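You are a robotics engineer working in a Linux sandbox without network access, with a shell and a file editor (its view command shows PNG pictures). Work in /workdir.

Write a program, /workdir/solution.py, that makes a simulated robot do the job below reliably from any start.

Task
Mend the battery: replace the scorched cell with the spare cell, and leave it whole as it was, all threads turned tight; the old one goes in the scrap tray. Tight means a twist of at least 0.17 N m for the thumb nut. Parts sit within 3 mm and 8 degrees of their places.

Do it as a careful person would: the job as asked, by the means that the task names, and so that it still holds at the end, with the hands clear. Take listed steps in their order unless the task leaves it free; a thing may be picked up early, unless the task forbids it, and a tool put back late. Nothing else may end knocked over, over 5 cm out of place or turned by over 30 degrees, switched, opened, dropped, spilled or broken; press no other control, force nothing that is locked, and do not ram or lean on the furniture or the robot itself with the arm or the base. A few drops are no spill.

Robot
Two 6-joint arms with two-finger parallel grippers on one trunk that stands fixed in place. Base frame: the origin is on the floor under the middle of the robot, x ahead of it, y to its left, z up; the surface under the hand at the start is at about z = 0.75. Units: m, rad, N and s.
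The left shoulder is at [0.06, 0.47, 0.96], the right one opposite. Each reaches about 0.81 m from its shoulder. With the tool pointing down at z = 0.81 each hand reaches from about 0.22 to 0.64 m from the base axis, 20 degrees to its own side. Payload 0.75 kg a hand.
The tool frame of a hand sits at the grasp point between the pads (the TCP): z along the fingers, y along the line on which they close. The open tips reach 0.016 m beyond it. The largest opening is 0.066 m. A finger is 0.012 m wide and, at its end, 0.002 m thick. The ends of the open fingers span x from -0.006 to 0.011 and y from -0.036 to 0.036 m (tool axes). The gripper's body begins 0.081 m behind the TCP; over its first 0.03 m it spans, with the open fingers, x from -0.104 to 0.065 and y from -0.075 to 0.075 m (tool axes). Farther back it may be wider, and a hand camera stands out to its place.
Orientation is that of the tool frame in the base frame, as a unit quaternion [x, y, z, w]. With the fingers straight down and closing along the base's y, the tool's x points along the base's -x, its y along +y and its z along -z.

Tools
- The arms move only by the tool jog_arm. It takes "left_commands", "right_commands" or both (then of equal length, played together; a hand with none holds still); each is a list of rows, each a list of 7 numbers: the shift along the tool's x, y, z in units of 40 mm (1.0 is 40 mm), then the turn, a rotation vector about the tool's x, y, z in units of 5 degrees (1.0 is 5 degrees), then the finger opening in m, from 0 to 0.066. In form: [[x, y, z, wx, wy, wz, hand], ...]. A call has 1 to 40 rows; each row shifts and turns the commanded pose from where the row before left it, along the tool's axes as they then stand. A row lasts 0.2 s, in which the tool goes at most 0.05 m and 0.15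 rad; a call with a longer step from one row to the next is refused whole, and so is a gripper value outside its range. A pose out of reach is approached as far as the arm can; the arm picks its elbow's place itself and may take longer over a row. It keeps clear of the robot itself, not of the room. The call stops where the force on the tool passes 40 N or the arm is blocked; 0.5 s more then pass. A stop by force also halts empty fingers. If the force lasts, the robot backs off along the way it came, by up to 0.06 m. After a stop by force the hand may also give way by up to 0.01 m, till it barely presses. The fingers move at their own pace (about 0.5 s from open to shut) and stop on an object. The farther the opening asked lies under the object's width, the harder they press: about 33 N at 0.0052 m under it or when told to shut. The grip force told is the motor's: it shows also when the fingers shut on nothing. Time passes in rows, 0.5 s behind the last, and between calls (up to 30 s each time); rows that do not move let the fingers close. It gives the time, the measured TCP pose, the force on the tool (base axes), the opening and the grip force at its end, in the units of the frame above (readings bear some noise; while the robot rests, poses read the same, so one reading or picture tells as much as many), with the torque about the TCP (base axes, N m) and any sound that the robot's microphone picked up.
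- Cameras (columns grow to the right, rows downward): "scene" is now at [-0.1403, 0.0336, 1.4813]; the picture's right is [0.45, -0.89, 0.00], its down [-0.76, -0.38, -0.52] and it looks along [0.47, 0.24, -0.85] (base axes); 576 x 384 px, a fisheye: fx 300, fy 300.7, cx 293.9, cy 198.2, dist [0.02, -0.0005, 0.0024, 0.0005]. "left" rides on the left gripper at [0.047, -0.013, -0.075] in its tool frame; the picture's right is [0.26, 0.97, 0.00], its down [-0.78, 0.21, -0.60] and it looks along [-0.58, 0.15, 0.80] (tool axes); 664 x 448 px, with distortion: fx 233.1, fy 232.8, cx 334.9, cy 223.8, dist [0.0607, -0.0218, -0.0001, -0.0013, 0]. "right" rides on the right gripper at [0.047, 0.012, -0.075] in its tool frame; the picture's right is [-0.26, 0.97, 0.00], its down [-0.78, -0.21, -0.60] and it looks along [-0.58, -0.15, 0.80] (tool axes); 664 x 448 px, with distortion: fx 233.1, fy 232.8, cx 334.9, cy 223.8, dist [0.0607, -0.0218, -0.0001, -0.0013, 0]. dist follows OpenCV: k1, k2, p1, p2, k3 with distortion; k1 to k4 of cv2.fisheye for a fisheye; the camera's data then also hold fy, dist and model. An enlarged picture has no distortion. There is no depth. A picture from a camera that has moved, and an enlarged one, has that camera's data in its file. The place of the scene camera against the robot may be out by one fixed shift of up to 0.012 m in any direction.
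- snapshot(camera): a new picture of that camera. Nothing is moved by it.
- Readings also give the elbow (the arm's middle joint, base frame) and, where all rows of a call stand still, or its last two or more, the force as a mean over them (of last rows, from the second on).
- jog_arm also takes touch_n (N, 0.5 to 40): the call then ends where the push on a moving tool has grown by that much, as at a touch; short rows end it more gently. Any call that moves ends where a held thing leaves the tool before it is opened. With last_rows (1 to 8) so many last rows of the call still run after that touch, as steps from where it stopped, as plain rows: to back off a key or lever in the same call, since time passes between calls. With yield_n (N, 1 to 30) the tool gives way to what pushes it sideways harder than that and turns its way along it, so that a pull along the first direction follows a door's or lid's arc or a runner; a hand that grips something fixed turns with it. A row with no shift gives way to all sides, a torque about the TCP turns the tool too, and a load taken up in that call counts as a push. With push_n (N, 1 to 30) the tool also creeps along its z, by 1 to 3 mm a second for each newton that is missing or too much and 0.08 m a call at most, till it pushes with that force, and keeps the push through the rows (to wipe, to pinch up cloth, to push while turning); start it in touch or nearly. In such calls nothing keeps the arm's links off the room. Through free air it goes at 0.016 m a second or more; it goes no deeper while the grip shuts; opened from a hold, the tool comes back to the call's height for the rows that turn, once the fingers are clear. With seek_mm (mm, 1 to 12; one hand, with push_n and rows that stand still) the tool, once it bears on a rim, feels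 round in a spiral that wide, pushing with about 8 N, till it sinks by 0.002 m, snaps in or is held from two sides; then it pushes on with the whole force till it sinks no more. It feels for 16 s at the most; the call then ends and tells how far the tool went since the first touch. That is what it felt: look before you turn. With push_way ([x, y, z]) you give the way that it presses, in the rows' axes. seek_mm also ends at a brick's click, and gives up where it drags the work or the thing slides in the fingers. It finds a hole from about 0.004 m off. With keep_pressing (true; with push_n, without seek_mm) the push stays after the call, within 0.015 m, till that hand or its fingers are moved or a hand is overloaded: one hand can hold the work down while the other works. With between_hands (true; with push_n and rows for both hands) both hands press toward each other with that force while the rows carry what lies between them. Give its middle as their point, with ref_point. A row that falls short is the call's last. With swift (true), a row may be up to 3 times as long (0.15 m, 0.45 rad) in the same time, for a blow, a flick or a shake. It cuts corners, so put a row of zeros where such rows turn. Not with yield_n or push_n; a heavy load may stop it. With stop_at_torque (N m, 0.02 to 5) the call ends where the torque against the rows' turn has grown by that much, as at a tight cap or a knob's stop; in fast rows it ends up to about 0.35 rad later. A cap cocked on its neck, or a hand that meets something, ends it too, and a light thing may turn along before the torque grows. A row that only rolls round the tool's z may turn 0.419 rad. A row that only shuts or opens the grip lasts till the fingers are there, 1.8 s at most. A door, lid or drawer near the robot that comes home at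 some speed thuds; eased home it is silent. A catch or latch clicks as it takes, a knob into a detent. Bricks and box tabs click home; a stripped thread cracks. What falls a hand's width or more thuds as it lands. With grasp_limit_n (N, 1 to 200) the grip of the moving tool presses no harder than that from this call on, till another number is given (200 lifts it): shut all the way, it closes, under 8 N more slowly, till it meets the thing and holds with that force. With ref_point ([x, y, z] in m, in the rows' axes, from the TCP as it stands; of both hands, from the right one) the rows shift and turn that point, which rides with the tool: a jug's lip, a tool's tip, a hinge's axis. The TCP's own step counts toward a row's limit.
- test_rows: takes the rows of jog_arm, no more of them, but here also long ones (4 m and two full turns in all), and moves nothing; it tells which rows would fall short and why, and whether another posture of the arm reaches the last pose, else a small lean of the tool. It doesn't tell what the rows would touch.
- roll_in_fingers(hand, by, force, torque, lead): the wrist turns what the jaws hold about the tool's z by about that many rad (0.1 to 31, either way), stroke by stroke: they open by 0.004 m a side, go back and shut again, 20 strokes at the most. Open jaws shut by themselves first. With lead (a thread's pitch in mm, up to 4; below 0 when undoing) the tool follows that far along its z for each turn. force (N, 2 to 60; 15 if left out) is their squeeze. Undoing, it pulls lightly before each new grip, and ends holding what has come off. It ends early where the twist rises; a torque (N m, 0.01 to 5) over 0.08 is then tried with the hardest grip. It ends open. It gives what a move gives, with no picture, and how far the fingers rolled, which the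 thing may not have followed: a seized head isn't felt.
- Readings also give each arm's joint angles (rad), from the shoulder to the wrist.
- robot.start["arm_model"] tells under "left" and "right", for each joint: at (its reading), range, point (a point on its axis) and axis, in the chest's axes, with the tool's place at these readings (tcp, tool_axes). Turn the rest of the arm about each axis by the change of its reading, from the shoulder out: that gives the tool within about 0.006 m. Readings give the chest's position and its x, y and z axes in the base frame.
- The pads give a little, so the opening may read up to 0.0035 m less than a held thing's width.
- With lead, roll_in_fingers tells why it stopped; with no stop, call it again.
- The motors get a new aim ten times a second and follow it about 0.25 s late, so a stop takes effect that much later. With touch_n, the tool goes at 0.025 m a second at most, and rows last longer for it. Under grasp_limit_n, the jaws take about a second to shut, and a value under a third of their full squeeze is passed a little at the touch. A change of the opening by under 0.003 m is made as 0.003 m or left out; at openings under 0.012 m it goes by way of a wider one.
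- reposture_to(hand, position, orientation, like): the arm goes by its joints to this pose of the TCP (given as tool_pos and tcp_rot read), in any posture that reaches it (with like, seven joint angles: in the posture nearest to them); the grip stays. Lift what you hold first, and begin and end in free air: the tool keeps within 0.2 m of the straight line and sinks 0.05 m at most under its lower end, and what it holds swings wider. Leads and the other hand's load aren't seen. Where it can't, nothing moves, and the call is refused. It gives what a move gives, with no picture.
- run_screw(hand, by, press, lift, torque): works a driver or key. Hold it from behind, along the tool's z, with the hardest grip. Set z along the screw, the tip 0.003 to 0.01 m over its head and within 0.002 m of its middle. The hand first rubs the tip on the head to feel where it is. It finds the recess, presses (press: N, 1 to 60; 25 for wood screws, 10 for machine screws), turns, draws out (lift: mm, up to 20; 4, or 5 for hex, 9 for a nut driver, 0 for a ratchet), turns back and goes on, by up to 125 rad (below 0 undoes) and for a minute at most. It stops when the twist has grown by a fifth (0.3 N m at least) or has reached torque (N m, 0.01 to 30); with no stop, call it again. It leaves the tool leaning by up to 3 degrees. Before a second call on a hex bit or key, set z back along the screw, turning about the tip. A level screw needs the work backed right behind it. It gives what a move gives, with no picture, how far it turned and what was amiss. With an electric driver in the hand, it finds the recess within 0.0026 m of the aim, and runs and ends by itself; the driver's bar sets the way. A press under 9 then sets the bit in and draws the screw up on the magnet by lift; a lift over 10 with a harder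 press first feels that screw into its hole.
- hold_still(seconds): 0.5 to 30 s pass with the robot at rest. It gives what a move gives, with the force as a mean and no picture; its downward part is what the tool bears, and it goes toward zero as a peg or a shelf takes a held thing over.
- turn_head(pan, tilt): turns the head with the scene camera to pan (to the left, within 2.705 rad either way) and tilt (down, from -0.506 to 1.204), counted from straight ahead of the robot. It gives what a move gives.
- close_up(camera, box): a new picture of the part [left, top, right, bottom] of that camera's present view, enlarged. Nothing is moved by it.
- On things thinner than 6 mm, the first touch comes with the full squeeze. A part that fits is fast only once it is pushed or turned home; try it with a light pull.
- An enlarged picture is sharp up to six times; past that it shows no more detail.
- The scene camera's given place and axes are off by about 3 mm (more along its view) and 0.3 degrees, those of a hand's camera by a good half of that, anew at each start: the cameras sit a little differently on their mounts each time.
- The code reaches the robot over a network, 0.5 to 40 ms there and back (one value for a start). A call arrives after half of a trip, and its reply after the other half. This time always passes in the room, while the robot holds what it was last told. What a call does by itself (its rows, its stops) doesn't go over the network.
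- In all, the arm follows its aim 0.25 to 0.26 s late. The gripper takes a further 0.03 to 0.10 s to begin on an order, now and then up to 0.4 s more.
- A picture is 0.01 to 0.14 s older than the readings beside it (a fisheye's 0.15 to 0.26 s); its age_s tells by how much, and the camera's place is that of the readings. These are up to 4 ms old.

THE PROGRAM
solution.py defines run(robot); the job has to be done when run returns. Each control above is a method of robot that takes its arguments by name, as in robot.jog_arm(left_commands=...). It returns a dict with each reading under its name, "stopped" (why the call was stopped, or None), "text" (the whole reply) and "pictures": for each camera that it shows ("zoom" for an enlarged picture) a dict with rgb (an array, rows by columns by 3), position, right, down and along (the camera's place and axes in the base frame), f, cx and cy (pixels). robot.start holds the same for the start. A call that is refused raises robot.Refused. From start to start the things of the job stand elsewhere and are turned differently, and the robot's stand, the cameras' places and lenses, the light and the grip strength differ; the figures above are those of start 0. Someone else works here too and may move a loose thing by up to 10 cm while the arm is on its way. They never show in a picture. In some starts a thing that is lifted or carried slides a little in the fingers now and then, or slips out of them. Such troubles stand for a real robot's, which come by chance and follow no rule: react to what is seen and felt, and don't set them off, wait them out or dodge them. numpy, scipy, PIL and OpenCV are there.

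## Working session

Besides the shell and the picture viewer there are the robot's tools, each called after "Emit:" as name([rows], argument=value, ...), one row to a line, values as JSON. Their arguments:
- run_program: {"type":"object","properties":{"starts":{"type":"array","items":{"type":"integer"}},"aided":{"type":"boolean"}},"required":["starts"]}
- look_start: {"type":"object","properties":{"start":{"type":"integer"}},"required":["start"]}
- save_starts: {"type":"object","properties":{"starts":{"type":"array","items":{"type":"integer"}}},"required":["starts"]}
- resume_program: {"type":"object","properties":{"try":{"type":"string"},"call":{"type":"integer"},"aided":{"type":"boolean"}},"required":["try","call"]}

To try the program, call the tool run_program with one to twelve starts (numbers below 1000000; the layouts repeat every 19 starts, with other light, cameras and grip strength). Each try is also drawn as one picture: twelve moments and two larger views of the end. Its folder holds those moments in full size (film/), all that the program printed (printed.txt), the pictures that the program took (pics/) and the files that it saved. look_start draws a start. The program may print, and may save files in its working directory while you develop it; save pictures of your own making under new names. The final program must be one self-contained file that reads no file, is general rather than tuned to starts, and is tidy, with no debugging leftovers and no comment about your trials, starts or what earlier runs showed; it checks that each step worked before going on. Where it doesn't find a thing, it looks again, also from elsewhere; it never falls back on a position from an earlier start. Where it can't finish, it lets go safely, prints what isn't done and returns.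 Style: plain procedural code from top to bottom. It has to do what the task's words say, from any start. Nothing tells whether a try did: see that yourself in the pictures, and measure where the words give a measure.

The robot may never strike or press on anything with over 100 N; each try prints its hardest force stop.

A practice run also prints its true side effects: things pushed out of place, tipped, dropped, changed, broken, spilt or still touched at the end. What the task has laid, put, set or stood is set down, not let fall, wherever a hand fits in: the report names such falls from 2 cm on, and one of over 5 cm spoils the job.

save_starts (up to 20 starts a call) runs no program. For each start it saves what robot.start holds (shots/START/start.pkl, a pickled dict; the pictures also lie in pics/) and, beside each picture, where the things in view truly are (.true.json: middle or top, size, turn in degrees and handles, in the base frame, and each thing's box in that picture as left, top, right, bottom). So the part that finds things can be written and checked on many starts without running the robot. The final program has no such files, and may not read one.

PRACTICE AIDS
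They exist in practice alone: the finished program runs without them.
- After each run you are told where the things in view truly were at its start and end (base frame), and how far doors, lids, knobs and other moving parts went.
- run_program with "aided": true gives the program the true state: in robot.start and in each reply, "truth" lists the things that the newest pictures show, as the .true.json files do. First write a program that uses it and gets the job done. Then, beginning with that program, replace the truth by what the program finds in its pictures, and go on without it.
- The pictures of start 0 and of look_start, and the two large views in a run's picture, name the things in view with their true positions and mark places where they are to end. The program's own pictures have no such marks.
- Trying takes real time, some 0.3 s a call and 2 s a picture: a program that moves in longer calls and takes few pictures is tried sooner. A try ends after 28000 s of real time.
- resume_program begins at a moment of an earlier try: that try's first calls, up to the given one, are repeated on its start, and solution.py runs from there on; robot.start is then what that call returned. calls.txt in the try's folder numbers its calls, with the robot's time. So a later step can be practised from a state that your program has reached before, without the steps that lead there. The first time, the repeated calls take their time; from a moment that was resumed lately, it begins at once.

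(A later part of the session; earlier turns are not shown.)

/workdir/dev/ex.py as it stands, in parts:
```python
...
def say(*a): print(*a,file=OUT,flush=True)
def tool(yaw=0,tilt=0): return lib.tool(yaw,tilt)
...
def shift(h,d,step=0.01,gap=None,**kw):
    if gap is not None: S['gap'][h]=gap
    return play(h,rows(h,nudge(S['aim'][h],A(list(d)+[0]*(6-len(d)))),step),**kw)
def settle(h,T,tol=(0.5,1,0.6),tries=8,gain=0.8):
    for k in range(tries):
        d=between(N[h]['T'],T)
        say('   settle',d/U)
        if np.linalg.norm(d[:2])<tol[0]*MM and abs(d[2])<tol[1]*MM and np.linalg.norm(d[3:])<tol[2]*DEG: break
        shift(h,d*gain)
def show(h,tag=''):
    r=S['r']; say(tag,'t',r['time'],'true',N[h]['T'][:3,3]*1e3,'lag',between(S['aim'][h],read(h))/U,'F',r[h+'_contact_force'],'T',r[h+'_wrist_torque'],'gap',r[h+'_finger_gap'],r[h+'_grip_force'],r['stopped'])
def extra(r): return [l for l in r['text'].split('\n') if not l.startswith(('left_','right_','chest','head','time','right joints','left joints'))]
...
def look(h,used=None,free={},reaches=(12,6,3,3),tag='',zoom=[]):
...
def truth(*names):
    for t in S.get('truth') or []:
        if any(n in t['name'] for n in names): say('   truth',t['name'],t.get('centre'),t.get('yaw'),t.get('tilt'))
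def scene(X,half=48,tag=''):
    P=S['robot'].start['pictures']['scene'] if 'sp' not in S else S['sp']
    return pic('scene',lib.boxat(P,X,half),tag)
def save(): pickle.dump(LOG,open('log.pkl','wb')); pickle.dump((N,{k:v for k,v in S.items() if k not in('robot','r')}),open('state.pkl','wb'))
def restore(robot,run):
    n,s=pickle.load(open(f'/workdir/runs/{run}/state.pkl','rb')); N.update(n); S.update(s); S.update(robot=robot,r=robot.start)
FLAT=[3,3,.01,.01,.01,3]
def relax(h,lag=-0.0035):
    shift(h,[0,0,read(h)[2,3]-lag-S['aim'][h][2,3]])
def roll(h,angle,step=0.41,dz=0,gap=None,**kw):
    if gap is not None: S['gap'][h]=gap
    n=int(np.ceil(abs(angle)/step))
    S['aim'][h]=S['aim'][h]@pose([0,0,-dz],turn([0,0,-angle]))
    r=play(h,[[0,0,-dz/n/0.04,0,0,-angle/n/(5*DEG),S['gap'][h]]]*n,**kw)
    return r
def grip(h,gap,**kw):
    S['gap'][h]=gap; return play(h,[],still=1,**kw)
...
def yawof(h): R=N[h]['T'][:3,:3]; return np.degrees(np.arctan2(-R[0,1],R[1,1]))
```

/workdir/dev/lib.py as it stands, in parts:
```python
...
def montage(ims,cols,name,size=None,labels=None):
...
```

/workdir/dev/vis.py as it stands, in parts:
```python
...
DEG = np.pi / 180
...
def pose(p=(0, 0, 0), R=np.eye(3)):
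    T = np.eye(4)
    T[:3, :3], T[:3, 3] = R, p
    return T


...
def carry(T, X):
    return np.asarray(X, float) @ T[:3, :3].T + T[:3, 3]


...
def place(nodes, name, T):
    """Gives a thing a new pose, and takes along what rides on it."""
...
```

```bash
cd /workdir; cat dev/ex.py; cat dev/lib.py
```

```text
import sys; sys.path.insert(0,'/workdir/dev')
import lib, pickle, dims
from vis import *
from t1 import balance, overlay, finger_mask, toolpose
np.set_printoptions(precision=2,suppress=True,linewidth=200)
U=np.repeat([MM,DEG],3)
PAR=dict(mx=74.7,my=199.7,mox=0,moy=0,rr=14,rz=14,rx=-10,ry=165,px=41.4,py=109.4,pz=7.7,bx=20,by=97.9,bz=37.9,post=6.9,ly=15,l0=18,l1=33.8,cell=8.6,cx=21.9,cy=100.8,c0=77.2,c1=84.9,wx=9.5,wy=14.6,kx=7.9,ky=12.7,kz=97.1,dr=2.6,dy=6,sx=7,sw=1.25,sy=11.6,hub=8.7,n0=4,nr=12.36,n1=12.9)
K=A([[8.63,.6,16.91],[-1.3,.22,15.95],[-17.34,4.46,-30],[13.6,11.61,-8]])
E=[(0,1,.15,.85,8),(1,2,.05,.95,20),(0,3,.1,.95,20)]
S={}; N={}; LOG=[]; OUT=open('out.txt','w')
def say(*a): print(*a,file=OUT,flush=True)
def tool(yaw=0,tilt=0): return lib.tool(yaw,tilt)
def read(h): return toolpose(S['r'],h)
def setup(robot):
    S.update(robot=robot,r=robot.start,aim={},gap={},err={},mount={},gain={})
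    for h in ('left','right'):
        S['aim'][h]=read(h); S['gap'][h]=0.066; S['err'][h]=np.zeros(6); N[h]=dict(T=read(h)); S['mount'][h]=None
def world(x,y):
    sh=dims.shapefn(PAR); T=pose([x,y,0.756])
    N.update(mat=dict(T=pose([x-0.02,y+0.03,0.756]),shape=sh['mat']),holder=dict(T=T,shape=sh['holder']),cover=dict(T=T,shape=sh['cover'],on='holder'),board=dict(T=T,shape=sh['board'],on='holder'),
        nut0=dict(T=T@pose([0,0.088,0.085]),shape=sh['nut0'],on='holder'),nut1=dict(T=T@pose([0,-0.088,0.085]),shape=sh['nut1'],on='holder'))
def took(r):
    S['r']=r
    for h in ('left','right'): place(N,h,nudge(read(h),S['err'][h]))
    if r['stopped']: say('STOPPED',r['stopped'])
    return r
def rows(h,T,step=0.03,n=None):
    T0=S['aim'][h]; dp=T[:3,3]-T0[:3,3]; w=turn_of(T0[:3,:3].T@T[:3,:3])
    n=n or int(max(1,np.ceil(np.linalg.norm(dp)/step),np.ceil(np.linalg.norm(w)/0.14)))
    S['aim'][h]=T
    return [[*map(float,(T0[:3,:3]@turn(w*i/n)).T@dp/n/0.04),*map(float,w/n/(5*DEG)),float(S['gap'][h])] for i in range(n)]
def play(h,rw,still=1,**kw):
    rw=rw+[[0]*6+[float(S['gap'][h])]]*still
    for i in range(0,len(rw),40):
        r=took(S['robot'].jog_arm(**{h+'_commands':rw[i:i+40]},**kw))
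        if r['stopped']: break
    return r
def go(h,T,gap=None,step=0.03,lift=0,**kw):
    if gap is not None: S['gap'][h]=gap
    return play(h,rows(h,nudge(T,-S['err'][h]+[0,0,lift,0,0,0]),step),**kw)
def shift(h,d,step=0.01,gap=None,**kw):
    if gap is not None: S['gap'][h]=gap
    return play(h,rows(h,nudge(S['aim'][h],A(list(d)+[0]*(6-len(d)))),step),**kw)
def settle(h,T,tol=(0.5,1,0.6),tries=8,gain=0.8):
    for k in range(tries):
        d=between(N[h]['T'],T)
        say('   settle',d/U)
        if np.linalg.norm(d[:2])<tol[0]*MM and abs(d[2])<tol[1]*MM and np.linalg.norm(d[3:])<tol[2]*DEG: break
        shift(h,d*gain)
def show(h,tag=''):
    r=S['r']; say(tag,'t',r['time'],'true',N[h]['T'][:3,3]*1e3,'lag',between(S['aim'][h],read(h))/U,'F',r[h+'_contact_force'],'T',r[h+'_wrist_torque'],'gap',r[h+'_finger_gap'],r[h+'_grip_force'],r['stopped'])
def extra(r): return [l for l in r['text'].split('\n') if not l.startswith(('left_','right_','chest','head','time','right joints','left joints'))]
def pic(cam,box=None,tag=''):
    if box is None: r=S['robot'].snapshot(camera=cam); P=r['pictures'][cam]
    else: r=S['robot'].close_up(camera=cam,box=[int(round(b)) for b in box]); P=r['pictures']['zoom']
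    S['truth']=r.get('truth')
    if cam not in S['gain']: S['gain'][cam]=balance(S['robot'].start['pictures'][cam]['rgb'] if cam in S['robot'].start['pictures'] else P['rgb'])
    v=dict(P,node=cam,rgb=P['rgb'].astype(np.float32)*np.float32(S['gain'][cam]))
    C=pose(P['position'],Rotation.from_matrix(lib.axes(P).T).as_matrix())
    if cam=='scene':
        N.setdefault('scene',dict(T=C)); v['mount']=np.eye(4)
    else:
        if S['mount'][cam] is None: v['mount']=inv(read(cam))@C; S['mount'][cam]=calibrate(v,S['r'][cam+'_finger_gap'])
        v['mount']=S['mount'][cam]; v['free']=finger_mask(v,S['r'][cam+'_finger_gap'])
    LOG.append(dict(tag=tag,cam=cam,box=box,pic=P,state={k:x for k,x in S['r'].items() if k not in('pictures','text','truth')},truth=r.get('truth'),mount=v['mount'],gain=S['gain'][cam],poses={n:N[n]['T'] for n in N}))
    return v
def calibrate(v,gap):
    X=[];T=[]
    for s in (1,-1):
        P=(K*MM+[0,gap/2,0])*[1,s,1]
        for a,b,w0,w1,n in E:
            w=np.linspace(w0,w1,n)[:,None]; X.append(P[a]*(1-w)+P[b]*w); T.append(np.tile(unit(P[b]-P[a]),(n,1)))
    X,T=np.concatenate(X),np.concatenate(T); ac=unit(np.cross(X-v['mount'][:3,3],T))
    ac*=np.sign(np.sum(ac*(X-np.c_[np.full(len(X),0.003),np.sign(X[:,1])*(gap/2+0.004),np.full(len(X),-0.005)]),1))[:,None]
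    n={'c':dict(T=v['mount']),'f':dict(T=np.eye(4))}; w=dict(v,node='c',mount=np.eye(4))
    for reach in (14,8,3,3):
        l=find_edges(n,w,dict(X=X,along=T,across=ac,before=np.full(len(X),6),after=np.full(len(X),0),owner=A(['f']*len(X)),local=X),reach)
        for width in np.geomspace(reach,0.4,6):
            m,J,_=slopes(n,w,l,['c']); wt=4*l['found']/(1+(m/width)**2)**2; W=np.diag((A([1.5,1.5,1.5,.15,.15,.15])*U)**-2.)
            n['c']['T']=nudge(n['c']['T'],np.linalg.solve(J.T@(J*wt[:,None])+W,-J.T@(wt*m)-W@between(v['mount'],n['c']['T'])))
    say('mount',between(v['mount'],n['c']['T'])/U,np.sum(l['found']&(abs(m)<0.5)))
    return n['c']['T']
PACK=['holder','cover','board','nut0','nut1']
def look(h,used=None,free={},reaches=(12,6,3,3),tag='',zoom=[]):
    v=pic(h,tag=tag); V=[v]; used=used or ['mat']+PACK
    fr={h:[6,6,6,3,3,3],**free}
    t=fit(N,V,used,fr,reaches)
    for X,half in zoom:
        u=np.clip(project(N,v,X),[half*1.48,half],[664-half*1.48,448-half]); V.append(pic(h,[u[0]-half*1.48,u[1]-half,u[0]+half*1.48,u[1]+half],tag=tag+'z'))
    if zoom: t=fit(N,V,used,fr,(8,4,3))
    S['err'][h]=between(read(h),N[h]['T'])
    for k,x in enumerate(V):
        LOG[k-len(V)]['fitted']={n:N[n]['T'] for n in N}; cv2.imwrite(f'ov_{len(LOG)+k-len(V):03d}.jpg',overlay(N,x)[...,::-1])
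    say('look',len(LOG)-len(V),tag,'err',S['err'][h]/U,t)
    for n in free: say('     ',n,N[n]['T'][:3,3]*1e3,turn_of(N[n]['T'][:3,:3])/DEG)
def truth(*names):
    for t in S.get('truth') or []:
        if any(n in t['name'] for n in names): say('   truth',t['name'],t.get('centre'),t.get('yaw'),t.get('tilt'))
def scene(X,half=48,tag=''):
    P=S['robot'].start['pictures']['scene'] if 'sp' not in S else S['sp']
    return pic('scene',lib.boxat(P,X,half),tag)
def save(): pickle.dump(LOG,open('log.pkl','wb')); pickle.dump((N,{k:v for k,v in S.items() if k not in('robot','r')}),open('state.pkl','wb'))
def restore(robot,run):
    n,s=pickle.load(open(f'/workdir/runs/{run}/state.pkl','rb')); N.update(n); S.update(s); S.update(robot=robot,r=robot.start)
FLAT=[3,3,.01,.01,.01,3]
def relax(h,lag=-0.0035):
    shift(h,[0,0,read(h)[2,3]-lag-S['aim'][h][2,3]])
def roll(h,angle,step=0.41,dz=0,gap=None,**kw):
    if gap is not None: S['gap'][h]=gap
    n=int(np.ceil(abs(angle)/step))
    S['aim'][h]=S['aim'][h]@pose([0,0,-dz],turn([0,0,-angle]))
    r=play(h,[[0,0,-dz/n/0.04,0,0,-angle/n/(5*DEG),S['gap'][h]]]*n,**kw)
    return r
def grip(h,gap,**kw):
    S['gap'][h]=gap; return play(h,[],still=1,**kw)
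def vroll(h,angle,step=0.14,dz=0,**kw):
    n=int(np.ceil(abs(angle)/step)); rw=[]
    for i in range(n): rw+=rows(h,nudge(S['aim'][h],A([0,0,dz/n,0,0,angle/n])),n=1)
    return play(h,rw,**kw)
def yawof(h): R=N[h]['T'][:3,:3]; return np.degrees(np.arctan2(-R[0,1],R[1,1]))
import numpy as np, cv2, pickle, time
from scipy.spatial.transform import Rotation as Rot
A=np.array
def rv(v): return Rot.from_rotvec(np.asarray(v,float)).as_matrix()
def lg(R): return Rot.from_matrix(R).as_rotvec()
DOWN=A([[-1,0,0],[0,1,0],[0,0,-1.]])
def tool(yaw=0,tilt=0,side=0):
    return rv([0,0,np.radians(yaw)])@DOWN@rv([0,np.radians(tilt),0])@rv([np.radians(side),0,0])
class Bot:
    def __init__(s,robot):
        s.r=robot; s.last=robot.start; s.log=[]
        s.cmd={h:s.pose(h) for h in ('left','right')}
        s.gap={h:s.last[h+'_finger_gap'] if s.last[h+'_grip_force']<3 else 0.0 for h in s.cmd}
    def pose(s,h):
        return A(s.last[h+'_tool_pos']), Rot.from_quat(s.last[h+'_tcp_rot']).as_matrix()
    def rows(s,h,p,R,step=0.03,turn=0.14,gap=None,n=None):
        p0,R0=s.cmd[h]; p=A(p,float); w=lg(R0.T@R)
        if gap is not None: s.gap[h]=gap
        if n is None: n=int(max(1,np.ceil(np.linalg.norm(p-p0)/step),np.ceil(np.linalg.norm(w)/turn)))
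        out=[]
        for i in range(n):
            Ri=R0@rv(w*i/n)
            out.append([*map(float,Ri.T@(p-p0)/n/0.04),*map(float,np.degrees(w/n)/5),float(s.gap[h])])
        s.cmd[h]=(p,R)
        return out
    def play(s,h,rows,**kw):
        for i in range(0,len(rows),40):
            r=s.r.jog_arm(**{h+'_commands':rows[i:i+40]},**kw); s.last=r
            if r['stopped']: print('STOPPED',r['stopped']); break
        return r
    def go(s,h,p,R,gap=None,step=0.03,**kw):
        return s.play(h,s.rows(h,p,R,gap=gap,step=step),**kw)
    def show(s,h,tag=''):
        r=s.last; p,R=s.pose(h); pc,Rc=s.cmd[h]
        print(tag,'t',r['time'],'p',p,'err',np.round((p-pc)*1e3,1),np.round(np.degrees(lg(R@Rc.T)),1),'F',r[h+'_contact_force'],'T',r[h+'_wrist_torque'],'gap',r[h+'_finger_gap'],r[h+'_grip_force'],'q',r[h+'_joint angles'],r['stopped'])
    def pic(s,cam,box=None,tag=''):
        if box is None: r=s.r.snapshot(camera=cam); P=r['pictures'][cam]
        else: r=s.r.close_up(camera=cam,box=[int(round(b)) for b in box]); P=r['pictures']['zoom']
        s.log.append(dict(tag=tag,cam=cam,box=box,pic=P,state={k:v for k,v in s.last.items() if k not in('pictures','text','truth')},cmd=dict(s.cmd),truth=r.get('truth')))
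        return P
    def save(s,name='log.pkl'):
        pickle.dump(s.log,open(name,'wb'))
def axes(P): return A([P['right'],P['down'],P['along']],float)
def pix(P,c):
    c=np.asarray(c,float); x=c[...,0]/c[...,2]; y=c[...,1]/c[...,2]
    m=P.get('model')
    if m=='fisheye':
        r=np.hypot(x,y)+1e-12; th=np.arctan(r); k=P['dist']
        s=th*(1+k[0]*th**2+k[1]*th**4+k[2]*th**6+k[3]*th**8)/r; x,y=x*s,y*s
    elif m=='radial':
        k1,k2,p1,p2,k3=P['dist']; r2=x*x+y*y; s=1+k1*r2+k2*r2**2+k3*r2**3
        x,y=x*s+2*p1*x*y+p2*(r2+2*x*x),y*s+p1*(r2+2*y*y)+2*p2*x*y
    return np.stack([P['f']*x+P['cx'],P.get('fy',P['f'])*y+P['cy']],-1)
def proj(P,X): return pix(P,(np.asarray(X,float)-P['position'])@axes(P).T)
def boxat(P,X,half):
    u=proj(P,X); return [u[0]-half,u[1]-half,u[0]+half,u[1]+half]
def montage(ims,cols,name,size=None,labels=None):
    if size is None: size=(max(i.shape[1] for i in ims),max(i.shape[0] for i in ims))
    rows=(len(ims)+cols-1)//cols
    m=np.zeros((rows*size[1],cols*size[0],3),np.uint8)
    for k,i in enumerate(ims):
        s=min(size[0]/i.shape[1],size[1]/i.shape[0])
        if abs(s-1)>1e-6: i=cv2.resize(i,None,fx=s,fy=s,interpolation=cv2.INTER_AREA if s<1 else cv2.INTER_CUBIC)
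        i=np.ascontiguousarray(i[:size[1],:size[0]]).copy()
        if labels: cv2.putText(i,str(labels[k]),(4,16),0,0.55,(255,255,0),1,cv2.LINE_AA)
        y,x=k//cols*size[1],k%cols*size[0]; m[y:y+i.shape[0],x:x+i.shape[1]]=i
    cv2.imwrite(name,m[...,::-1])
def Rz(a): c,s=np.cos(a),np.sin(a); return A([[c,-s,0],[s,c,0],[0,0,1.]])
def Ry(a): c,s=np.cos(a),np.sin(a); return A([[c,0,s],[0,1.,0],[-s,0,c]])
SH={'left':A([0.06,0.47,0.96]),'right':A([0.06,-0.47,0.96])}
L1,L2,L3=0.30594,0.3,0.1997
def fk(h,q):
    R1=Rz(q[0])@Ry(q[1]); R2=R1@Ry(q[2]); R=R2@Rz(q[3])@Ry(q[4])@Rz(q[5])
    e=SH[h]+L1*R1[:,2]
    return e+L2*R2[:,2]+L3*R[:,2],R,e
def ik(h,p,R):
    w=A(p)-L3*R[:,2]-SH[h]; d=np.linalg.norm(w)
    a3=np.arccos(np.clip((d*d-L1*L1-L2*L2)/(2*L1*L2),-1,1))
    a2=np.arctan2(np.hypot(w[0],w[1]),w[2])-np.arctan2(L2*np.sin(a3),L1+L2*np.cos(a3))
    az=np.arctan2(w[1],w[0]); M=(Rz(az)@Ry(a2+a3)).T@R
    return A([az,a2,a3,np.arctan2(M[1,2],M[0,2]),np.arccos(M[2,2]),np.arctan2(M[2,1],-M[2,0])])
def qread(h,r):
    j=r[h+'_joint angles']; s=1 if h=='right' else -1
    return A([s*j[0],j[1]+0.1974,j[3]-0.1974,s*j[4],j[5],s*j[6]])
def qfine(h,r):
    q0=qread(h,r); p=A(r[h+'_tool_pos']); R=Rot.from_quat(r[h+'_tcp_rot']).as_matrix(); e=A(r[h+'_elbow'])
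    def res(q):
        a,b,c=fk(h,q)
        return np.r_[(a-p)/1e-4,(c-e)/1e-4,lg(b@R.T)/7e-4,(q-q0)/6e-4]
    q=q0.copy()
    for _ in range(2):
        f=res(q); J=A([(res(q+1e-6*v)-f)/1e-6 for v in np.eye(6)]).T
        q=q-np.linalg.lstsq(J,f,rcond=None)[0]
    return q
def plot(series,size=(600,260),title=''):
    im=np.full((size[1],size[0],3),255,np.uint8)
    cols=[(0,0,0),(220,0,0),(0,0,220),(0,150,0),(200,120,0),(160,0,160),(0,160,160)]
    series=[(np.arange(len(s)),A(s,float)) if np.ndim(s[0])==0 else (A(s[0],float),A(s[1],float)) for s in series]
    xs=np.concatenate([s[0] for s in series]); ys=np.concatenate([s[1] for s in series])
    x0,x1,y0,y1=xs.min(),xs.max()+1e-9,ys.min(),ys.max()+1e-9
    f=lambda x,y:np.stack([45+(x-x0)/(x1-x0)*(size[0]-55),size[1]-20-(y-y0)/(y1-y0)*(size[1]-40)],-1).astype(np.int32)
    for y in np.linspace(y0,y1,5):
        p=f(A(x0),A(y)); cv2.line(im,(45,int(p[1])),(size[0],int(p[1])),(220,220,220)); cv2.putText(im,'%.3g'%y,(0,int(p[1])+4),0,0.4,(0,0,0))
    for x in np.linspace(x0,x1,5):
        p=f(A(x),A(y0)); cv2.putText(im,'%.3g'%x,(int(p[0])-15,size[1]-4),0,0.4,(0,0,0))
    for s,c in zip(series,cols*5): cv2.polylines(im,[f(*s)],False,c,1,cv2.LINE_AA)
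    cv2.putText(im,title,(50,14),0,0.5,(0,0,0))
    return im
def ray(P,u):
    u=np.asarray(u,float); K=A([[P['f'],0,P['cx']],[0,P.get('fy',P['f']),P['cy']],[0,0,1]])
    m=P.get('model'); pts=u.reshape(-1,1,2)
    if m=='fisheye': n=cv2.fisheye.undistortPoints(pts,K,A(P['dist'],float))
    else: n=cv2.undistortPoints(pts,K,A(P['dist'],float) if m=='radial' else None)
    n=n.reshape(-1,2); return (np.c_[n,np.ones(len(n))]@axes(P)).reshape(u.shape[:-1]+(3,))
def intool(l,h):
    P=dict(l['pic']); p=A(l['state'][h+'_tool_pos']); R=Rot.from_quat(l['state'][h+'_tcp_rot']).as_matrix()
    P['position']=R.T@(P['position']-p)
    for k in ('right','down','along'): P[k]=R.T@P[k]
    return P
def onplane(P,u,ax,val):
    d=ray(P,u); return P['position']+d*((val-P['position'][ax])/d[...,ax])[...,None]
```

```bash
cd /workdir; cat dev/t1.py; cat dev/dims.py; cat solution.py
```

```text
import sys; sys.path.insert(0,'/workdir/dev')
import lib, pickle
from vis import *
np.set_printoptions(precision=2,suppress=True,linewidth=200)
def mkview(P,node,Tnode,gain=1):
    v=dict(P); C=pose(P['position'],Rotation.from_matrix(lib.axes(P).T).as_matrix())
    v.update(node=node,mount=inv(Tnode)@C,rgb=P['rgb'].astype(np.float32)*np.float32(gain))
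    return v
def balance(rgb):
    f=rgb.reshape(-1,3)[::7].astype(float)+1; mx=f.max(1); mn=f.min(1)
    m=(mn>0.72*mx)&(mx>110)&(mx<245)
    w=np.median(f[m]/f[m].mean(1,keepdims=True),0)
    return A([1.03,1,0.97])/w
def overlay(nodes,view,scale=1):
    im=cv2.resize(np.clip(view['rgb'],0,255).astype(np.uint8),None,fx=scale,fy=scale,interpolation=cv2.INTER_CUBIC)
    l=view['lines']; u=l['u']+l['miss'][:,None]*l['n']
    for p,f,m in zip(u,l['found'],l['miss']):
        c=(0,255,0) if f and abs(m)<1.2 else (255,160,0) if f else (255,0,255)
        cv2.circle(im,tuple(np.round(((p+0.5)*scale-0.5)*16).astype(int).tolist()),12,c,-1,cv2.LINE_AA,4)
    return im
def finger_mask(view,gap):
    m=np.ones(view['rgb'].shape[:2],np.uint8)
    parts=[[(-4,0,18),(12,0,18),(-4,3,18),(12,3,18),(-14,0,-35),(-14,26,-25),(24,0,-25),(24,26,-22),(-20,0,-62),(-20,26,-62)],
           [(x,y,z) for y in (0,27) for x,z in ((20,-22),(27,-31),(31,-42),(29,-52),(22,-62),(-20,-62))]]
    for s in (-1,1):
        for p in parts:
            X=A(p)*MM; X[:,1]=s*(X[:,1]+gap/2-0.001)
            X=np.concatenate([X*(1-w)+X[j]*w for j in range(len(X)) for w in (0,0.5)])
            C=carry(inv(view['mount']),X); C=C[C[:,2]>0.005]
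            u=np.clip(pixels(view,C),-20000,20000)
            cv2.fillConvexPoly(m,cv2.convexHull(u.astype(np.int32)),0)
    return m
SL=[57,19,-19,-57]
def shapes(plate=5,bx=18,by=100,bz=36,br=3,post=6,ring=(-10,165),cr=4):
    mat=[prism('teal',75,200,-6,0,2,edges='tbs'),disc('black',14,0,14,*ring,edges='ts'),disc('hole',10,14,14.05,*ring,edges='')]
    holder=[prism('any',42,110,0,plate,edges='tbs'),prism('blue',bx,by,plate,bz,br,edges='ts'),disc('red',post,bz,75,y=88,edges='bs'),disc('black',post,bz,75,y=-88,edges='bs')]
    holder+=[prism('red' if i%2==0 else 'black',0.05,15,14,28,x=-bx-0.05,y=y) for i,y in enumerate(SL)]
    holder+=[disc('green' if i!=2 else 'hole',9,bz,75,y=y,edges='s') for i,y in enumerate(SL)]
    cover=[prism('blue',22,101,77,85,cr),prism('hole',10,14,85,85.05,edges='')]
    board=[prism('hole',15,98,75,77,edges=''),prism('yellow',8,12,77,97),disc('black',2.6,97,97.05,y=5.5,edges='t'),disc('black',2.6,97,97.05,y=-5.5,edges='t'),prism('red',7.5,1,97,97.05,y=10.5,edges='t'),prism('black',7.5,1,97,97.05,y=-10.5,edges='t')]
    nut=[disc('black',6.5,0,5),disc('black',12.3,5,13)]
    return mat,holder,cover,board,nut
def world(x,y,**kw):
    mat,holder,cover,board,nut=shapes(**kw)
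    T=pose([x,y,0.756])
    return dict(mat=dict(T=pose([x-0.02,y+0.03,0.756]),shape=mat),holder=dict(T=T,shape=holder),cover=dict(T=T,shape=cover,on='holder'),board=dict(T=T,shape=board,on='holder'),
        nut0=dict(T=T@pose([0,0.088,0.085]),shape=nut,on='holder'),nut1=dict(T=T@pose([0,-0.088,0.085]),shape=nut,on='holder'))
def toolpose(st,h): return pose(st[h+'_tool_pos'],Rotation.from_quat(st[h+'_tcp_rot']).as_matrix())
if __name__=='__main__':
    import time
    L=pickle.load(open('/workdir/runs/006_start1/log.pkl','rb'))
    ims=[]
    for l in L:
        if l['tag']!='wide': continue
        nodes=world(0.35,-0.06); T=toolpose(l['state'],'right'); nodes['right']=dict(T=T)
        v=mkview(l['pic'],'right',T,balance(l['pic']['rgb'])); v['free']=finger_mask(v,0.066)
        t0=time.time()
        t=fit(nodes,[v],['mat','holder','cover','board','nut0','nut1'],{'right':[10,10,10,5,5,5]},(32,24,12,6,3,3))
        print(T[:3,3],between(T,nodes['right']['T'])/np.repeat([MM,DEG],3),t,round(time.time()-t0,2))
        im=overlay(nodes,v); im[v['free']==0]//=2; im[v['free']==0]+=60
        ims.append(im)
    lib.montage(ims[:6],3,'/workdir/pics/z.png')
import sys; sys.path.insert(0,'/workdir/dev')
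from t1 import *
def pieces(nodes): return [p for n in nodes if nodes[n].get('shape') for p in nodes[n]['shape']]
def half(p): return A([p['half'][0]*MM,p['half'][1]*MM,(p['z'][1]-p['z'][0])/2])
def refine(par,shapefn,sets,rounds=(10,6,4,3,3,3),sig=2.0):
    # sets: list of (nodes, views, used, free); shapefn(par)-> dict name->shape
    keys=list(par); par0=dict(par)
    for reach in rounds:
        sh=shapefn(par); Hs=np.zeros((len(keys),)*2); bs=np.zeros(len(keys)); tot=[0,0]
        alt=[shapefn({**par,k:par[k]+0.01}) for k in keys]
        for nodes,views,used,free in sets:
            for n in nodes:
                if n in sh: nodes[n]['shape']=sh[n]
            fit(nodes,views,used,free,(reach,))
            P=pieces(nodes); mid=A([p['middle'] for p in P]); hf=A([half(p) for p in P])
            dm=[];dh=[]
            for a in alt:
                Q=[p for n in nodes if nodes[n].get('shape') for p in a.get(n,nodes[n]['shape'])]
                dm.append((A([p['middle'] for p in Q])-mid)/0.01); dh.append((A([half(p) for p in Q])-hf)/0.01)
            nf=6*len(free); H=np.eye(nf+len(keys))*1e-9; b=np.zeros(nf+len(keys))
            for k,(name,s) in enumerate(free.items()): H[6*k:6*k+6,6*k:6*k+6]+=np.diag((A(s)*np.repeat([MM,DEG],3))**-2.0)
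            for v in views:
                l=v['lines']
                if not len(l['own']): continue
                miss,J,g=slopes(nodes,v,l,free)
                gl=np.stack([nodes[o]['T'][:3,:3].T@gg for o,gg in zip(l['owner'],g)])
                nrm=(l['local']-mid[l['own']])/hf[l['own']]
                Jp=np.stack([np.sum(gl*(m[l['own']]+nrm*h[l['own']]),1) for m,h in zip(dm,dh)],1)
                J=np.c_[J,Jp]; w=l['found']/(1+(miss/max(1.0,reach/3))**2)**2
                H+=J.T@(J*w[:,None]); b-=J.T@(w*miss); tot[0]+=np.sum(l['found']&(abs(miss)<1.2)); tot[1]+=len(miss)
            Hi=np.linalg.inv(H[:nf,:nf])
            Hs+=H[nf:,nf:]-H[nf:,:nf]@Hi@H[:nf,nf:]; bs+=b[nf:]-H[nf:,:nf]@Hi@b[:nf]
        Hs+=np.eye(len(keys))/sig**2
        d=np.linalg.solve(Hs,bs); sd=np.sqrt(np.diag(np.linalg.inv(Hs)))
        for k,x in zip(keys,d): par[k]+=x
        print(reach,tot)
    print(', '.join(f'{k}={par[k]:.2f}({s:.2f})' for k,s in zip(keys,sd)))
    return par
def shapefn(p):
    mat=[prism('teal',p['mx'],p['my'],-6,0,2,p['mox'],p['moy']),disc('black',p['rr'],0,p['rz'],p['rx'],p['ry'],edges='tbs'),disc('hole',10,p['rz'],p['rz']+.05,p['rx'],p['ry'],edges='')]
    holder=[prism('any',p['px'],p['py'],0,p['pz']),prism('blue',p['bx'],p['by'],p['pz'],p['bz'],3,edges='ts'),disc('red',p['post'],p['bz'],75,y=88,edges='bs'),disc('black',p['post'],p['bz'],75,y=-88,edges='bs')]
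    holder+=[prism('red' if i%2==0 else 'black',0.05,p['ly'],p['l0'],p['l1'],x=-p['bx']-0.05,y=y) for i,y in enumerate(SL)]
    holder+=[disc('green' if i!=2 else 'hole',p['cell'],p['bz'],75,y=y,edges='s') for i,y in enumerate(SL)]
    cover=[prism('blue',p['cx'],p['cy'],p['c0'],p['c1'],4),prism('black',p['wx'],p['wy'],p['c1'],p['c1']+.05,edges='t')]
    z=p['kz']
    board=[prism('hole',15,98,75,77,edges=''),prism('yellow',p['kx'],p['ky'],77,z),disc('black',p['dr'],z,z+.05,y=p['dy'],edges='t'),disc('black',p['dr'],z,z+.05,y=-p['dy'],edges='t'),prism('red',p['sx'],p['sw'],z,z+.05,y=p['sy'],edges='t'),prism('black',p['sx'],p['sw'],z,z+.05,y=-p['sy'],edges='t')]
    nut=[disc('black',p['hub'],0,p['n0']),disc('black',p['nr'],p['n0'],p['n1'])]
    return dict(mat=mat,holder=holder,cover=cover,board=board,nut0=nut,nut1=nut)
if __name__=='__main__':
    par=dict(mx=75,my=200,mox=0,moy=0,rr=14,rz=14,rx=-10,ry=165,px=42,py=110,pz=5,bx=18,by=100,bz=36,post=6,ly=15,l0=14,l1=28,cell=9,cx=22,cy=101,c0=77,c1=85,wx=10,wy=14,kx=8,ky=12,kz=97,dr=2.6,dy=5.5,sx=7.5,sw=1,sy=10.5,hub=6.5,n0=5,nr=12.3,n1=13)
    L=pickle.load(open('/workdir/runs/006_start1/log.pkl','rb'))
    sets=[]; used=['mat','holder','cover','board','nut0','nut1']
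    for l in L:
        if l['tag'] in('wide','scene'):
            nodes=world(0.35,-0.06); h=l['cam']
            T=toolpose(l['state'],h) if h!='scene' else pose(l['pic']['position']); 
            nodes[h]=dict(T=T if h=='scene' else nudge(T,A([4.5,-5.5,1,-2,1.2,0.8])*np.repeat([MM,DEG],3))); g=balance(l['pic']['rgb'])
            sets.append((nodes,[],used,{h:[10,10,10,5,5,5]}))
        v=mkview(l['pic'],h,T,g)
        if h!='scene': v['free']=finger_mask(v,0.066)
        sets[-1][1].append(v)
    for nodes,views,used,free in sets:
        fit(nodes,views[:1],used,free,(16,12,6,3)); fit(nodes,views,used,free,(16,12,6,3))
    par=refine(par,shapefn,sets,(16,12,12,10,8,6,4,3,3))
    for nodes,views,used,free in sets:
        h=list(free)[0]; print(h,between(pose(views[0]['position'],Rotation.from_matrix(lib.axes(views[0]).T).as_matrix())@inv(views[0]['mount']),nodes[h]['T'])/np.repeat([MM,DEG],3))
    V=[(s[0],v) for s in sets for v in s[1]]
    lib.montage([overlay(*V[i]) for i in (1,2,6,8,17,21)],3,'/workdir/pics/z.png',size=(600,450))
import sys; sys.path.insert(0,'/workdir/dev')
from ex import *
def run(robot):
    setup(robot); world(0.35,-0.06); h='right'
    took(robot.turn_head(pan=-0.1,tilt=1.0))
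    go('left',pose([0.3,0.3,1.02],tool()))
    go(h,pose([0.37,-0.08,0.98],tool())); look(h,reaches=(32,24,12,6,3,3))
    S['sp']=pic('scene')
    T=pose([0.35,-0.148,0.885],tool(-90))
    go(h,T,lift=0.01,gap=0.038); look(h); settle(h,T); look(h); 
    T=pose([0.35,-0.148,0.8615],tool(-90))
    settle(h,T); look(h,tag='at nut'); settle(h,T); show(h); relax(h); show(h,'relaxed')
    grip(h,0.0); show(h,'shut'); scene([0.35,-0.148,0.85],25)
    for k in range(14):
        r=roll(h,0.02,still=2); show(h,'step %.1f'%yawof(h))
    look(h,free={'holder':FLAT,'nut1':[.1,.1,5,.1,.1,.1]},tag='rolled'); truth('nut','holder')
    for k in range(7):
        roll(h,270*DEG-(0.28 if k==0 else 0),dz=0.00075); show(h,'stroke')
        grip(h,0.036); show(h,'open')
        roll(h,-270*DEG); show(h,'back')
        look(h,free={'holder':FLAT,'nut1':[.1,.1,5,.1,.1,.1]},tag='rolled'); truth('nut','holder')
        T=pose(N['nut1']['T'][:3,3]+[0,0,0.0205],tool(-90))
        settle(h,T,tol=(0.7,1.5,1)); relax(h)
        grip(h,0.0); show(h,'shut')
    scene([0.35,-0.148,0.85],25)
    for k in range(6):
        shift(h,[0,0,0.005]); show(h,'lift')
    look(h,used=['mat','holder','cover','board'],free={'holder':FLAT}); truth('nut','holder'); scene([0.35,-0.148,0.85],25)
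    save()
```

View /workdir/start0/pics/000_scene.png

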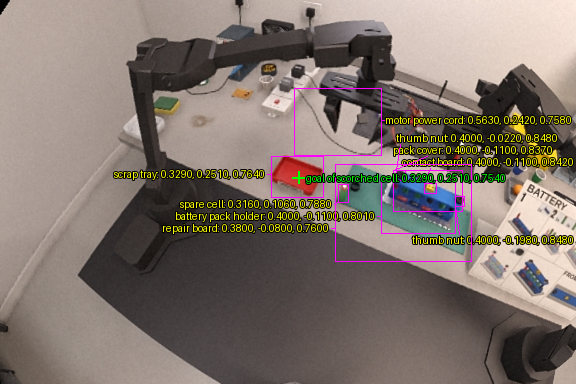

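```bash
cd /workdir; ls runs/008_start1 runs/008_start1/pics | head -80; tail -20 runs/008_start1/calls.txt; tail -22 runs/008_start1/out.txt | cut -c1-260; cat shots/1/pics/000_scene.true.json | head -120
```

```text
runs/008_start1:
calls.txt
film
film.png
log.pkl
out.txt
ov_000.jpg
ov_002.jpg
ov_003.jpg
ov_004.jpg
ov_006.jpg
ov_007.jpg
ov_008.jpg
ov_009.jpg
ov_010.jpg
ov_011.jpg
ov_012.jpg
ov_013.jpg
ov_015.jpg
pics
printed.txt
solution.py
state.pkl

runs/008_start1/pics:
000_left.json
000_left.png
000_right.json
000_right.png
000_scene.json
000_scene.png
005_right.json
005_right.png
006_scene.json
006_scene.png
008_right.json
008_right.png
019_right.json
019_right.png
023_right.json
023_right.png
034_zoom.json
034_zoom.png
051_right.json
051_right.png
056_right.json
056_right.png
066_right.json
066_right.png
076_right.json
076_right.png
085_right.json
085_right.png
093_right.json
093_right.png
100_right.json
100_right.png
117_right.json
117_right.png
124_zoom.json
124_zoom.png
132_right.json
132_right.png
133_zoom.json
133_zoom.png
92 108.6 s jog_arm
93 109.5 s jog_arm
94 112.7 s jog_arm
95 113.6 s jog_arm
96 116.9 s jog_arm
97 117.0 s snapshot
98 118.0 s jog_arm
99 118.9 s jog_arm
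100 119.9 s jog_arm
101 120.8 s jog_arm
102 121.7 s jog_arm
103 121.8 s close_up
104 122.7 s jog_arm
105 123.6 s jog_arm
106 124.6 s jog_arm
107 125.5 s jog_arm
108 126.4 s jog_arm
109 127.4 s jog_arm
110 127.4 s snapshot
111 127.5 s close_up
look 13 rolled err [ 1.29 -4.06  0.21 -1.35  1.63  1.93] {'mat': (61, 63), 'holder': (21, 21), 'cover': (29, 29), 'board': (0, 0), 'nut0': (0, 0), 'nut1': (56, 56)}
      holder [348.56 -60.65 756.  ] [ 0.    0.   -0.67]
      nut1 [ 347.55 -148.7   845.34] [ 0.01 -0.   -0.66]
   truth thumb nut [0.35, 0.027, 0.848] -91.0 0
   truth thumb nut [0.348, -0.149, 0.853] -5.0 0
   truth battery pack holder [0.349, -0.061, 0.801] -91.0 0
   settle [-1.14  0.66 -3.86  0.78 -0.57 -0.8 ]
   settle [-1.54 -0.94 -1.86  0.13 -0.09  0.01]
   settle [-1.14 -0.54 -1.06  0.05 -0.01  0.01]
   settle [ 0.06 -0.54 -0.16  0.13 -0.08  0.09]
shut t 121.7 true [ 346.99 -148.86  865.31] lag [ 1.07 -0.1  -4.2  -0.65  0.74  0.19] F [8.2, 7.3, -0.9] T [-0.2, 0.1, 0.03] gap 0.0238 33.4 None
lift t 122.7 true [ 345.89 -149.56  867.31] lag [-0.03 -0.8  -7.2  -0.56  0.82  0.2 ] F [7.2, 7.5, -3.4] T [0.17, -0.18, 0.0] gap 0.0238 33.2 None
lift t 123.6 true [ 343.99 -151.56  869.31] lag [ -1.93  -2.8  -10.2   -1.04   1.32   0.19] F [1.6, 1.2, -6.6] T [0.11, -0.2, 0.02] gap 0.0238 33.1 None
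lift t 124.6 true [ 343.19 -152.26  874.31] lag [ -2.73  -3.5  -10.2   -1.12   1.4    0.19] F [0.2, 1.0, -6.6] T [0.17, -0.25, 0.01] gap 0.0238 32.8 None
lift t 125.5 true [ 343.49 -151.56  878.11] lag [ -2.43  -2.8  -11.4   -1.12   1.4    0.19] F [-0.3, -0.7, -6.4] T [0.15, -0.16, 0.02] gap 0.0238 32.9 None
lift t 126.4 true [ 344.09 -150.66  883.71] lag [ -1.83  -1.9  -10.8   -1.2    1.32   0.19] F [1.1, 1.3, -6.3] T [0.16, -0.18, 0.01] gap 0.0238 33.3 None
lift t 127.4 true [ 344.29 -150.56  888.41] lag [ -1.63  -1.8  -11.1   -1.12   1.4    0.19] F [0.6, 0.1, -6.1] T [0.16, -0.2, 0.02] gap 0.0238 33.0 None
look 15  err [ 1.37 -5.04 -0.44 -0.84  1.56  1.93] {'mat': (52, 63), 'holder': (22, 22), 'cover': (29, 30), 'board': (0, 0)}
      holder [348.75 -60.41 756.  ] [ 0.    0.   -0.84]
   truth thumb nut [0.35, 0.027, 0.848] -91.0 0
   truth thumb nut [0.344, -0.151, 0.876] -5.0 1
   truth battery pack holder [0.349, -0.061, 0.801] -91.0 0
{"time_s": 0.0, "things": [{"name": "spare cell", "centre": [0.27, -0.058, 0.788], "size": [0.018, 0.018, 0.065], "yaw": -102.0, "tilt": 0, "foot_top_z": [0.756, 0.821], "box": [306, 136, 315, 154]}, {"name": "contact board", "centre": [0.35, -0.06, 0.842], "size": [0.196, 0.03, 0.022], "yaw": -90.0, "tilt": 0, "foot_top_z": [0.831, 0.853], "box": [304, 103, 316, 112]}, {"name": "pack cover", "centre": [0.35, -0.06, 0.837], "size": [0.202, 0.044, 0.008], "yaw": -90.0, "tilt": 0, "foot_top_z": [0.833, 0.841], "box": [272, 102, 350, 119]}, {"name": "thumb nut", "centre": [0.35, 0.028, 0.848], "size": [0.025, 0.025, 0.013], "yaw": -90.0, "tilt": 0, "foot_top_z": [0.841, 0.854], "box": [272, 103, 281, 113]}, {"name": "thumb nut", "centre": [0.35, -0.148, 0.848], "size": [0.025, 0.025, 0.013], "yaw": -90.0, "tilt": 0, "foot_top_z": [0.841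, 0.854], "box": [339, 101, 349, 112]}, {"name": "scrap", "top": [0.348, 0.28, 0.754], "size": [0.124, 0.084], "yaw": -78.0}, {"name": "scrap tray", "centre": [0.348, 0.28, 0.764], "size": [0.13, 0.09, 0.028], "yaw": -78.0, "tilt": 0, "foot_top_z": [0.75, 0.778], "box": [167, 112, 216, 152]}, {"name": "repair board", "centre": [0.33, -0.03, 0.76], "size": [0.4, 0.15, 0.02], "yaw": -90.0, "tilt": 0, "foot_top_z": [0.75, 0.77], "box": [227, 112, 371, 160]}, {"name": "battery pack holder", "centre": [0.35, -0.06, 0.801], "size": [0.22, 0.084, 0.091], "yaw": -90.0, "tilt": 0, "foot_top_z": [0.756, 0.847], "box": [270, 116, 349, 140]}, {"name": "barrel power plug", "centre": [0.52, 0.097, 0.761], "size": [0.01, 0.01, 0.042], "yaw": -124.0, "tilt": 88, "foot_top_z": [0.755, 0.767]}, {"name": "barrel power jack", "centre": [0.546, 0.079, 0.76], "size": [0.014, 0.012, 0.037], "yaw": -124.0, "tilt": 88, "foot_top_z": [0.753, 0.767]}, {"name": "taped wire joint", "centre": [0.541, 0.046, 0.755], "size": [0.04, 0.017, 0.007], "yaw": -104.0, "tilt": 0, "foot_top_z": [0.752, 0.759]}, {"name": "motor power cord", "centre": [0.513, 0.292, 0.758], "corners": [[0.597, 0.468, 0.803], [0.597, 0.468, 0.803], [0.461, 0.143, 0.752], [0.501, 0.11, 0.762]], "top_z": 0.803, "box": [143, 60, 253, 112]}, {"name": "red spare wire", "centre": [0.58, 0.084, 0.759], "corners": [[0.627, 0.101, 0.753], [0.627, 0.101, 0.753], [0.548, 0.07, 0.768], [0.549, 0.065, 0.754]], "top_z": 0.769}, {"name": "orange extension wire", "centre": [0.584, 0.083, 0.76], "corners": [[0.63, 0.097, 0.753], [0.63, 0.097, 0.753], [0.553, 0.072, 0.769], [0.551, 0.064, 0.756]], "top_z": 0.769}, {"name": "brown extension wire", "centre": [0.585, 0.081, 0.76], "corners": [[0.63, 0.096, 0.753], [0.63, 0.096, 0.753], [0.554, 0.071,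 0.769], [0.552, 0.063, 0.755]], "top_z": 0.769}]}
```

```bash
cd /workdir; python3 -c "
import sys; sys.path.insert(0,'dev')
import lib,cv2
ims=[cv2.imread('runs/008_start1/'+n)[...,::-1] for n in ['ov_000.jpg','ov_003.jpg','ov_015.jpg','pics/133_zoom.png']]
lib.montage(ims,2,'pics/z.png',size=(664,448))
"
```

```text
(no output)
```

View /workdir/pics/z.png

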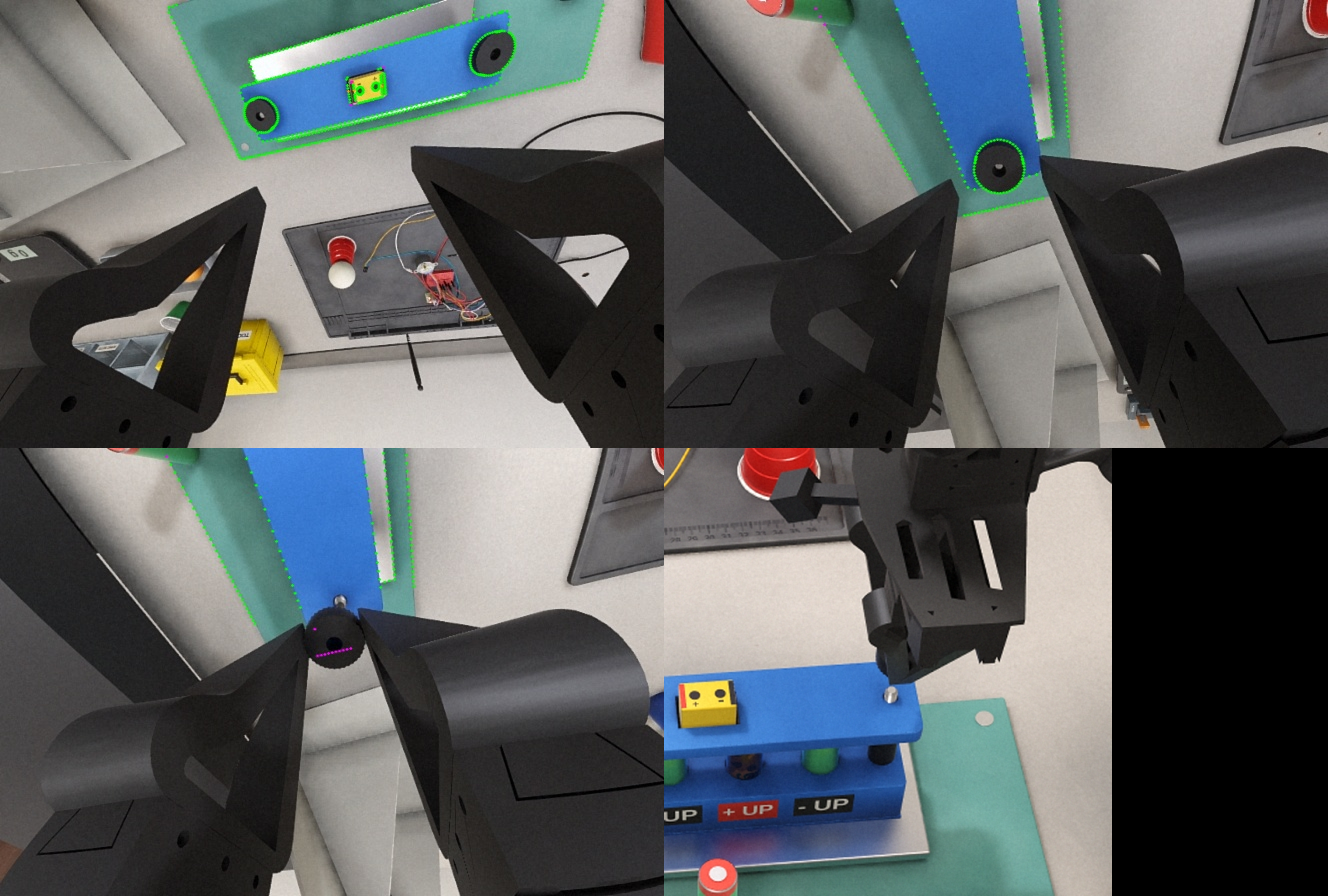

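```bash
cd /workdir; cat runs/008_start1/printed.txt | cut -c1-400 | tail -30; cat > solution.py <<'EOF'
import sys; sys.path.insert(0,'/workdir/dev')
from ex import *
def run(robot):
    restore(robot,'008_start1'); h='right'
    stud=carry(N['holder']['T'],[0,-0.088,0.091])
    say('stud',stud)
    N['nut1']['on']=h; place(N,'nut1',pose(N[h]['T'][:3,3]-[0,0,0.020]))
    N['nut1']['shape']=[]
    T=pose([stud[0],stud[1],0.875],tool(-90))
    settle(h,T); look(h,used=['mat','holder','cover'],free={'holder':FLAT},zoom=[(N[h]['T'][:3,3]-[0,0,0.015],50)]); settle(h,T); truth('nut','holder')
    scene([0.35,-0.148,0.85],20)
    for k in range(8):
        shift(h,[0,0,-0.002]); show(h,'down')
    scene([0.35,-0.148,0.85],20); truth('nut','holder')
    r=roll(h,-170*DEG*0+0.0001); 
    grip(h,0.036); show(h,'open')
    N['nut1']['on']='holder'; N['nut1']['shape']=N['nut0']['shape']; place(N,'nut1',pose([stud[0],stud[1],0.8455]))
    look(h,free={'holder':FLAT,'nut1':[2,2,5,.1,.1,.1]},tag='released'); truth('nut','holder')
    for k in range(8):
        roll(h,270*DEG); show(h,'back')
        look(h,free={'holder':FLAT,'nut1':[.1,.1,5,.1,.1,.1]},tag='rolled'); truth('nut','holder')
        T=pose(N['nut1']['T'][:3,3]+[0,0,0.0205],tool(180))
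        settle(h,T,tol=(0.7,1.5,1)); relax(h)
        grip(h,0.0); show(h,'shut')
        if k<4:
            r=roll(h,-270*DEG,dz=-0.00075,stop_at_torque=0.15); show(h,'stroke'); say(extra(r))
        else:
            for j in range(27):
                r=roll(h,-10*DEG,still=2); show(h,'step %.1f'%yawof(h)); 
                if abs(r[h+'_wrist_torque'][2])>0.3: break
            say(extra(r))
            if j<26: break
        grip(h,0.036); show(h,'open')
    grip(h,0.036); show(h,'open')
    look(h,free={'holder':FLAT,'nut1':[.1,.1,5,.1,.1,.1]},tag='rolled'); truth('nut','holder')
    save()
EOF
```

```text
(no output)
```

Emit:
resume_program(try="008_start1", call=111, aided=true)

```text
start 1: the program ran to its end; ended at 320 s after 174 calls; force stops 0; side effects: none; picture: runs/009_start1/film.png
truly, at the start (base frame, m): spare cell middle [0.27, -0.058, 0.788], turned -102.0 degrees; contact board middle [0.35, -0.06, 0.842], turned -90.0 degrees; pack cover middle [0.35, -0.06, 0.837], turned -90.0 degrees; thumb nut middle [0.35, 0.028, 0.848], turned -90.0 degrees; thumb nut middle [0.35, -0.148, 0.848], turned -90.0 degrees; scrap top [0.348, 0.28, 0.754], turned -78.0 degrees; scrap tray middle [0.348, 0.28, 0.764], turned -78.0 degrees; repair board middle [0.33, -0.03, 0.76], turned -90.0 degrees; battery pack holder middle [0.35, -0.06, 0.801], turned -90.0 degrees; barrel power plug middle [0.52, 0.097, 0.761], turned -124.0 degrees; barrel power jack middle [0.546, 0.079, 0.76], turned -124.0 degrees; taped wire joint middle [0.541, 0.046, 0.755], turned -104.0 degrees; motor power cord middle [0.513, 0.292, 0.758]; red spare wire middle [0.58, 0.084, 0.759]; orange extension wire middle [0.584, 0.083, 0.76]; brown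 extension wire middle [0.585, 0.081, 0.76]
truly, at the end (base frame, m): lithium cell middle [0.349, -0.048, 0.798], turned -93.0 degrees; spare cell middle [0.27, -0.058, 0.788], turned -102.0 degrees; lithium cell middle [0.345, -0.123, 0.798], turned -93.0 degrees; contact board middle [0.348, -0.067, 0.842], turned -93.0 degrees; pack cover middle [0.348, -0.067, 0.837], turned -93.0 degrees; thumb nut middle [0.352, 0.021, 0.848], turned -92.0 degrees; thumb nut middle [0.344, -0.155, 0.848], turned -41.0 degrees; scorched cell middle [0.347, -0.086, 0.798], turned -93.0 degrees; scrap top [0.348, 0.28, 0.754], turned -78.0 degrees; battery pack holder middle [0.348, -0.067, 0.801], turned -93.0 degrees; repair board middle [0.33, -0.03, 0.76], turned -90.0 degrees; table tennis ball middle [0.587, -0.13, 0.816], turned -90.0 degrees; small plastic cup middle [0.587, -0.13, 0.774], turned -90.0 degrees; scrap tray middle [0.348, 0.28, 0.764], turned -78.0 degrees; yellow link wire middle [0.581, -0.044, 0.755]; white return wire middle [0.588, -0.022, 0.754]
```

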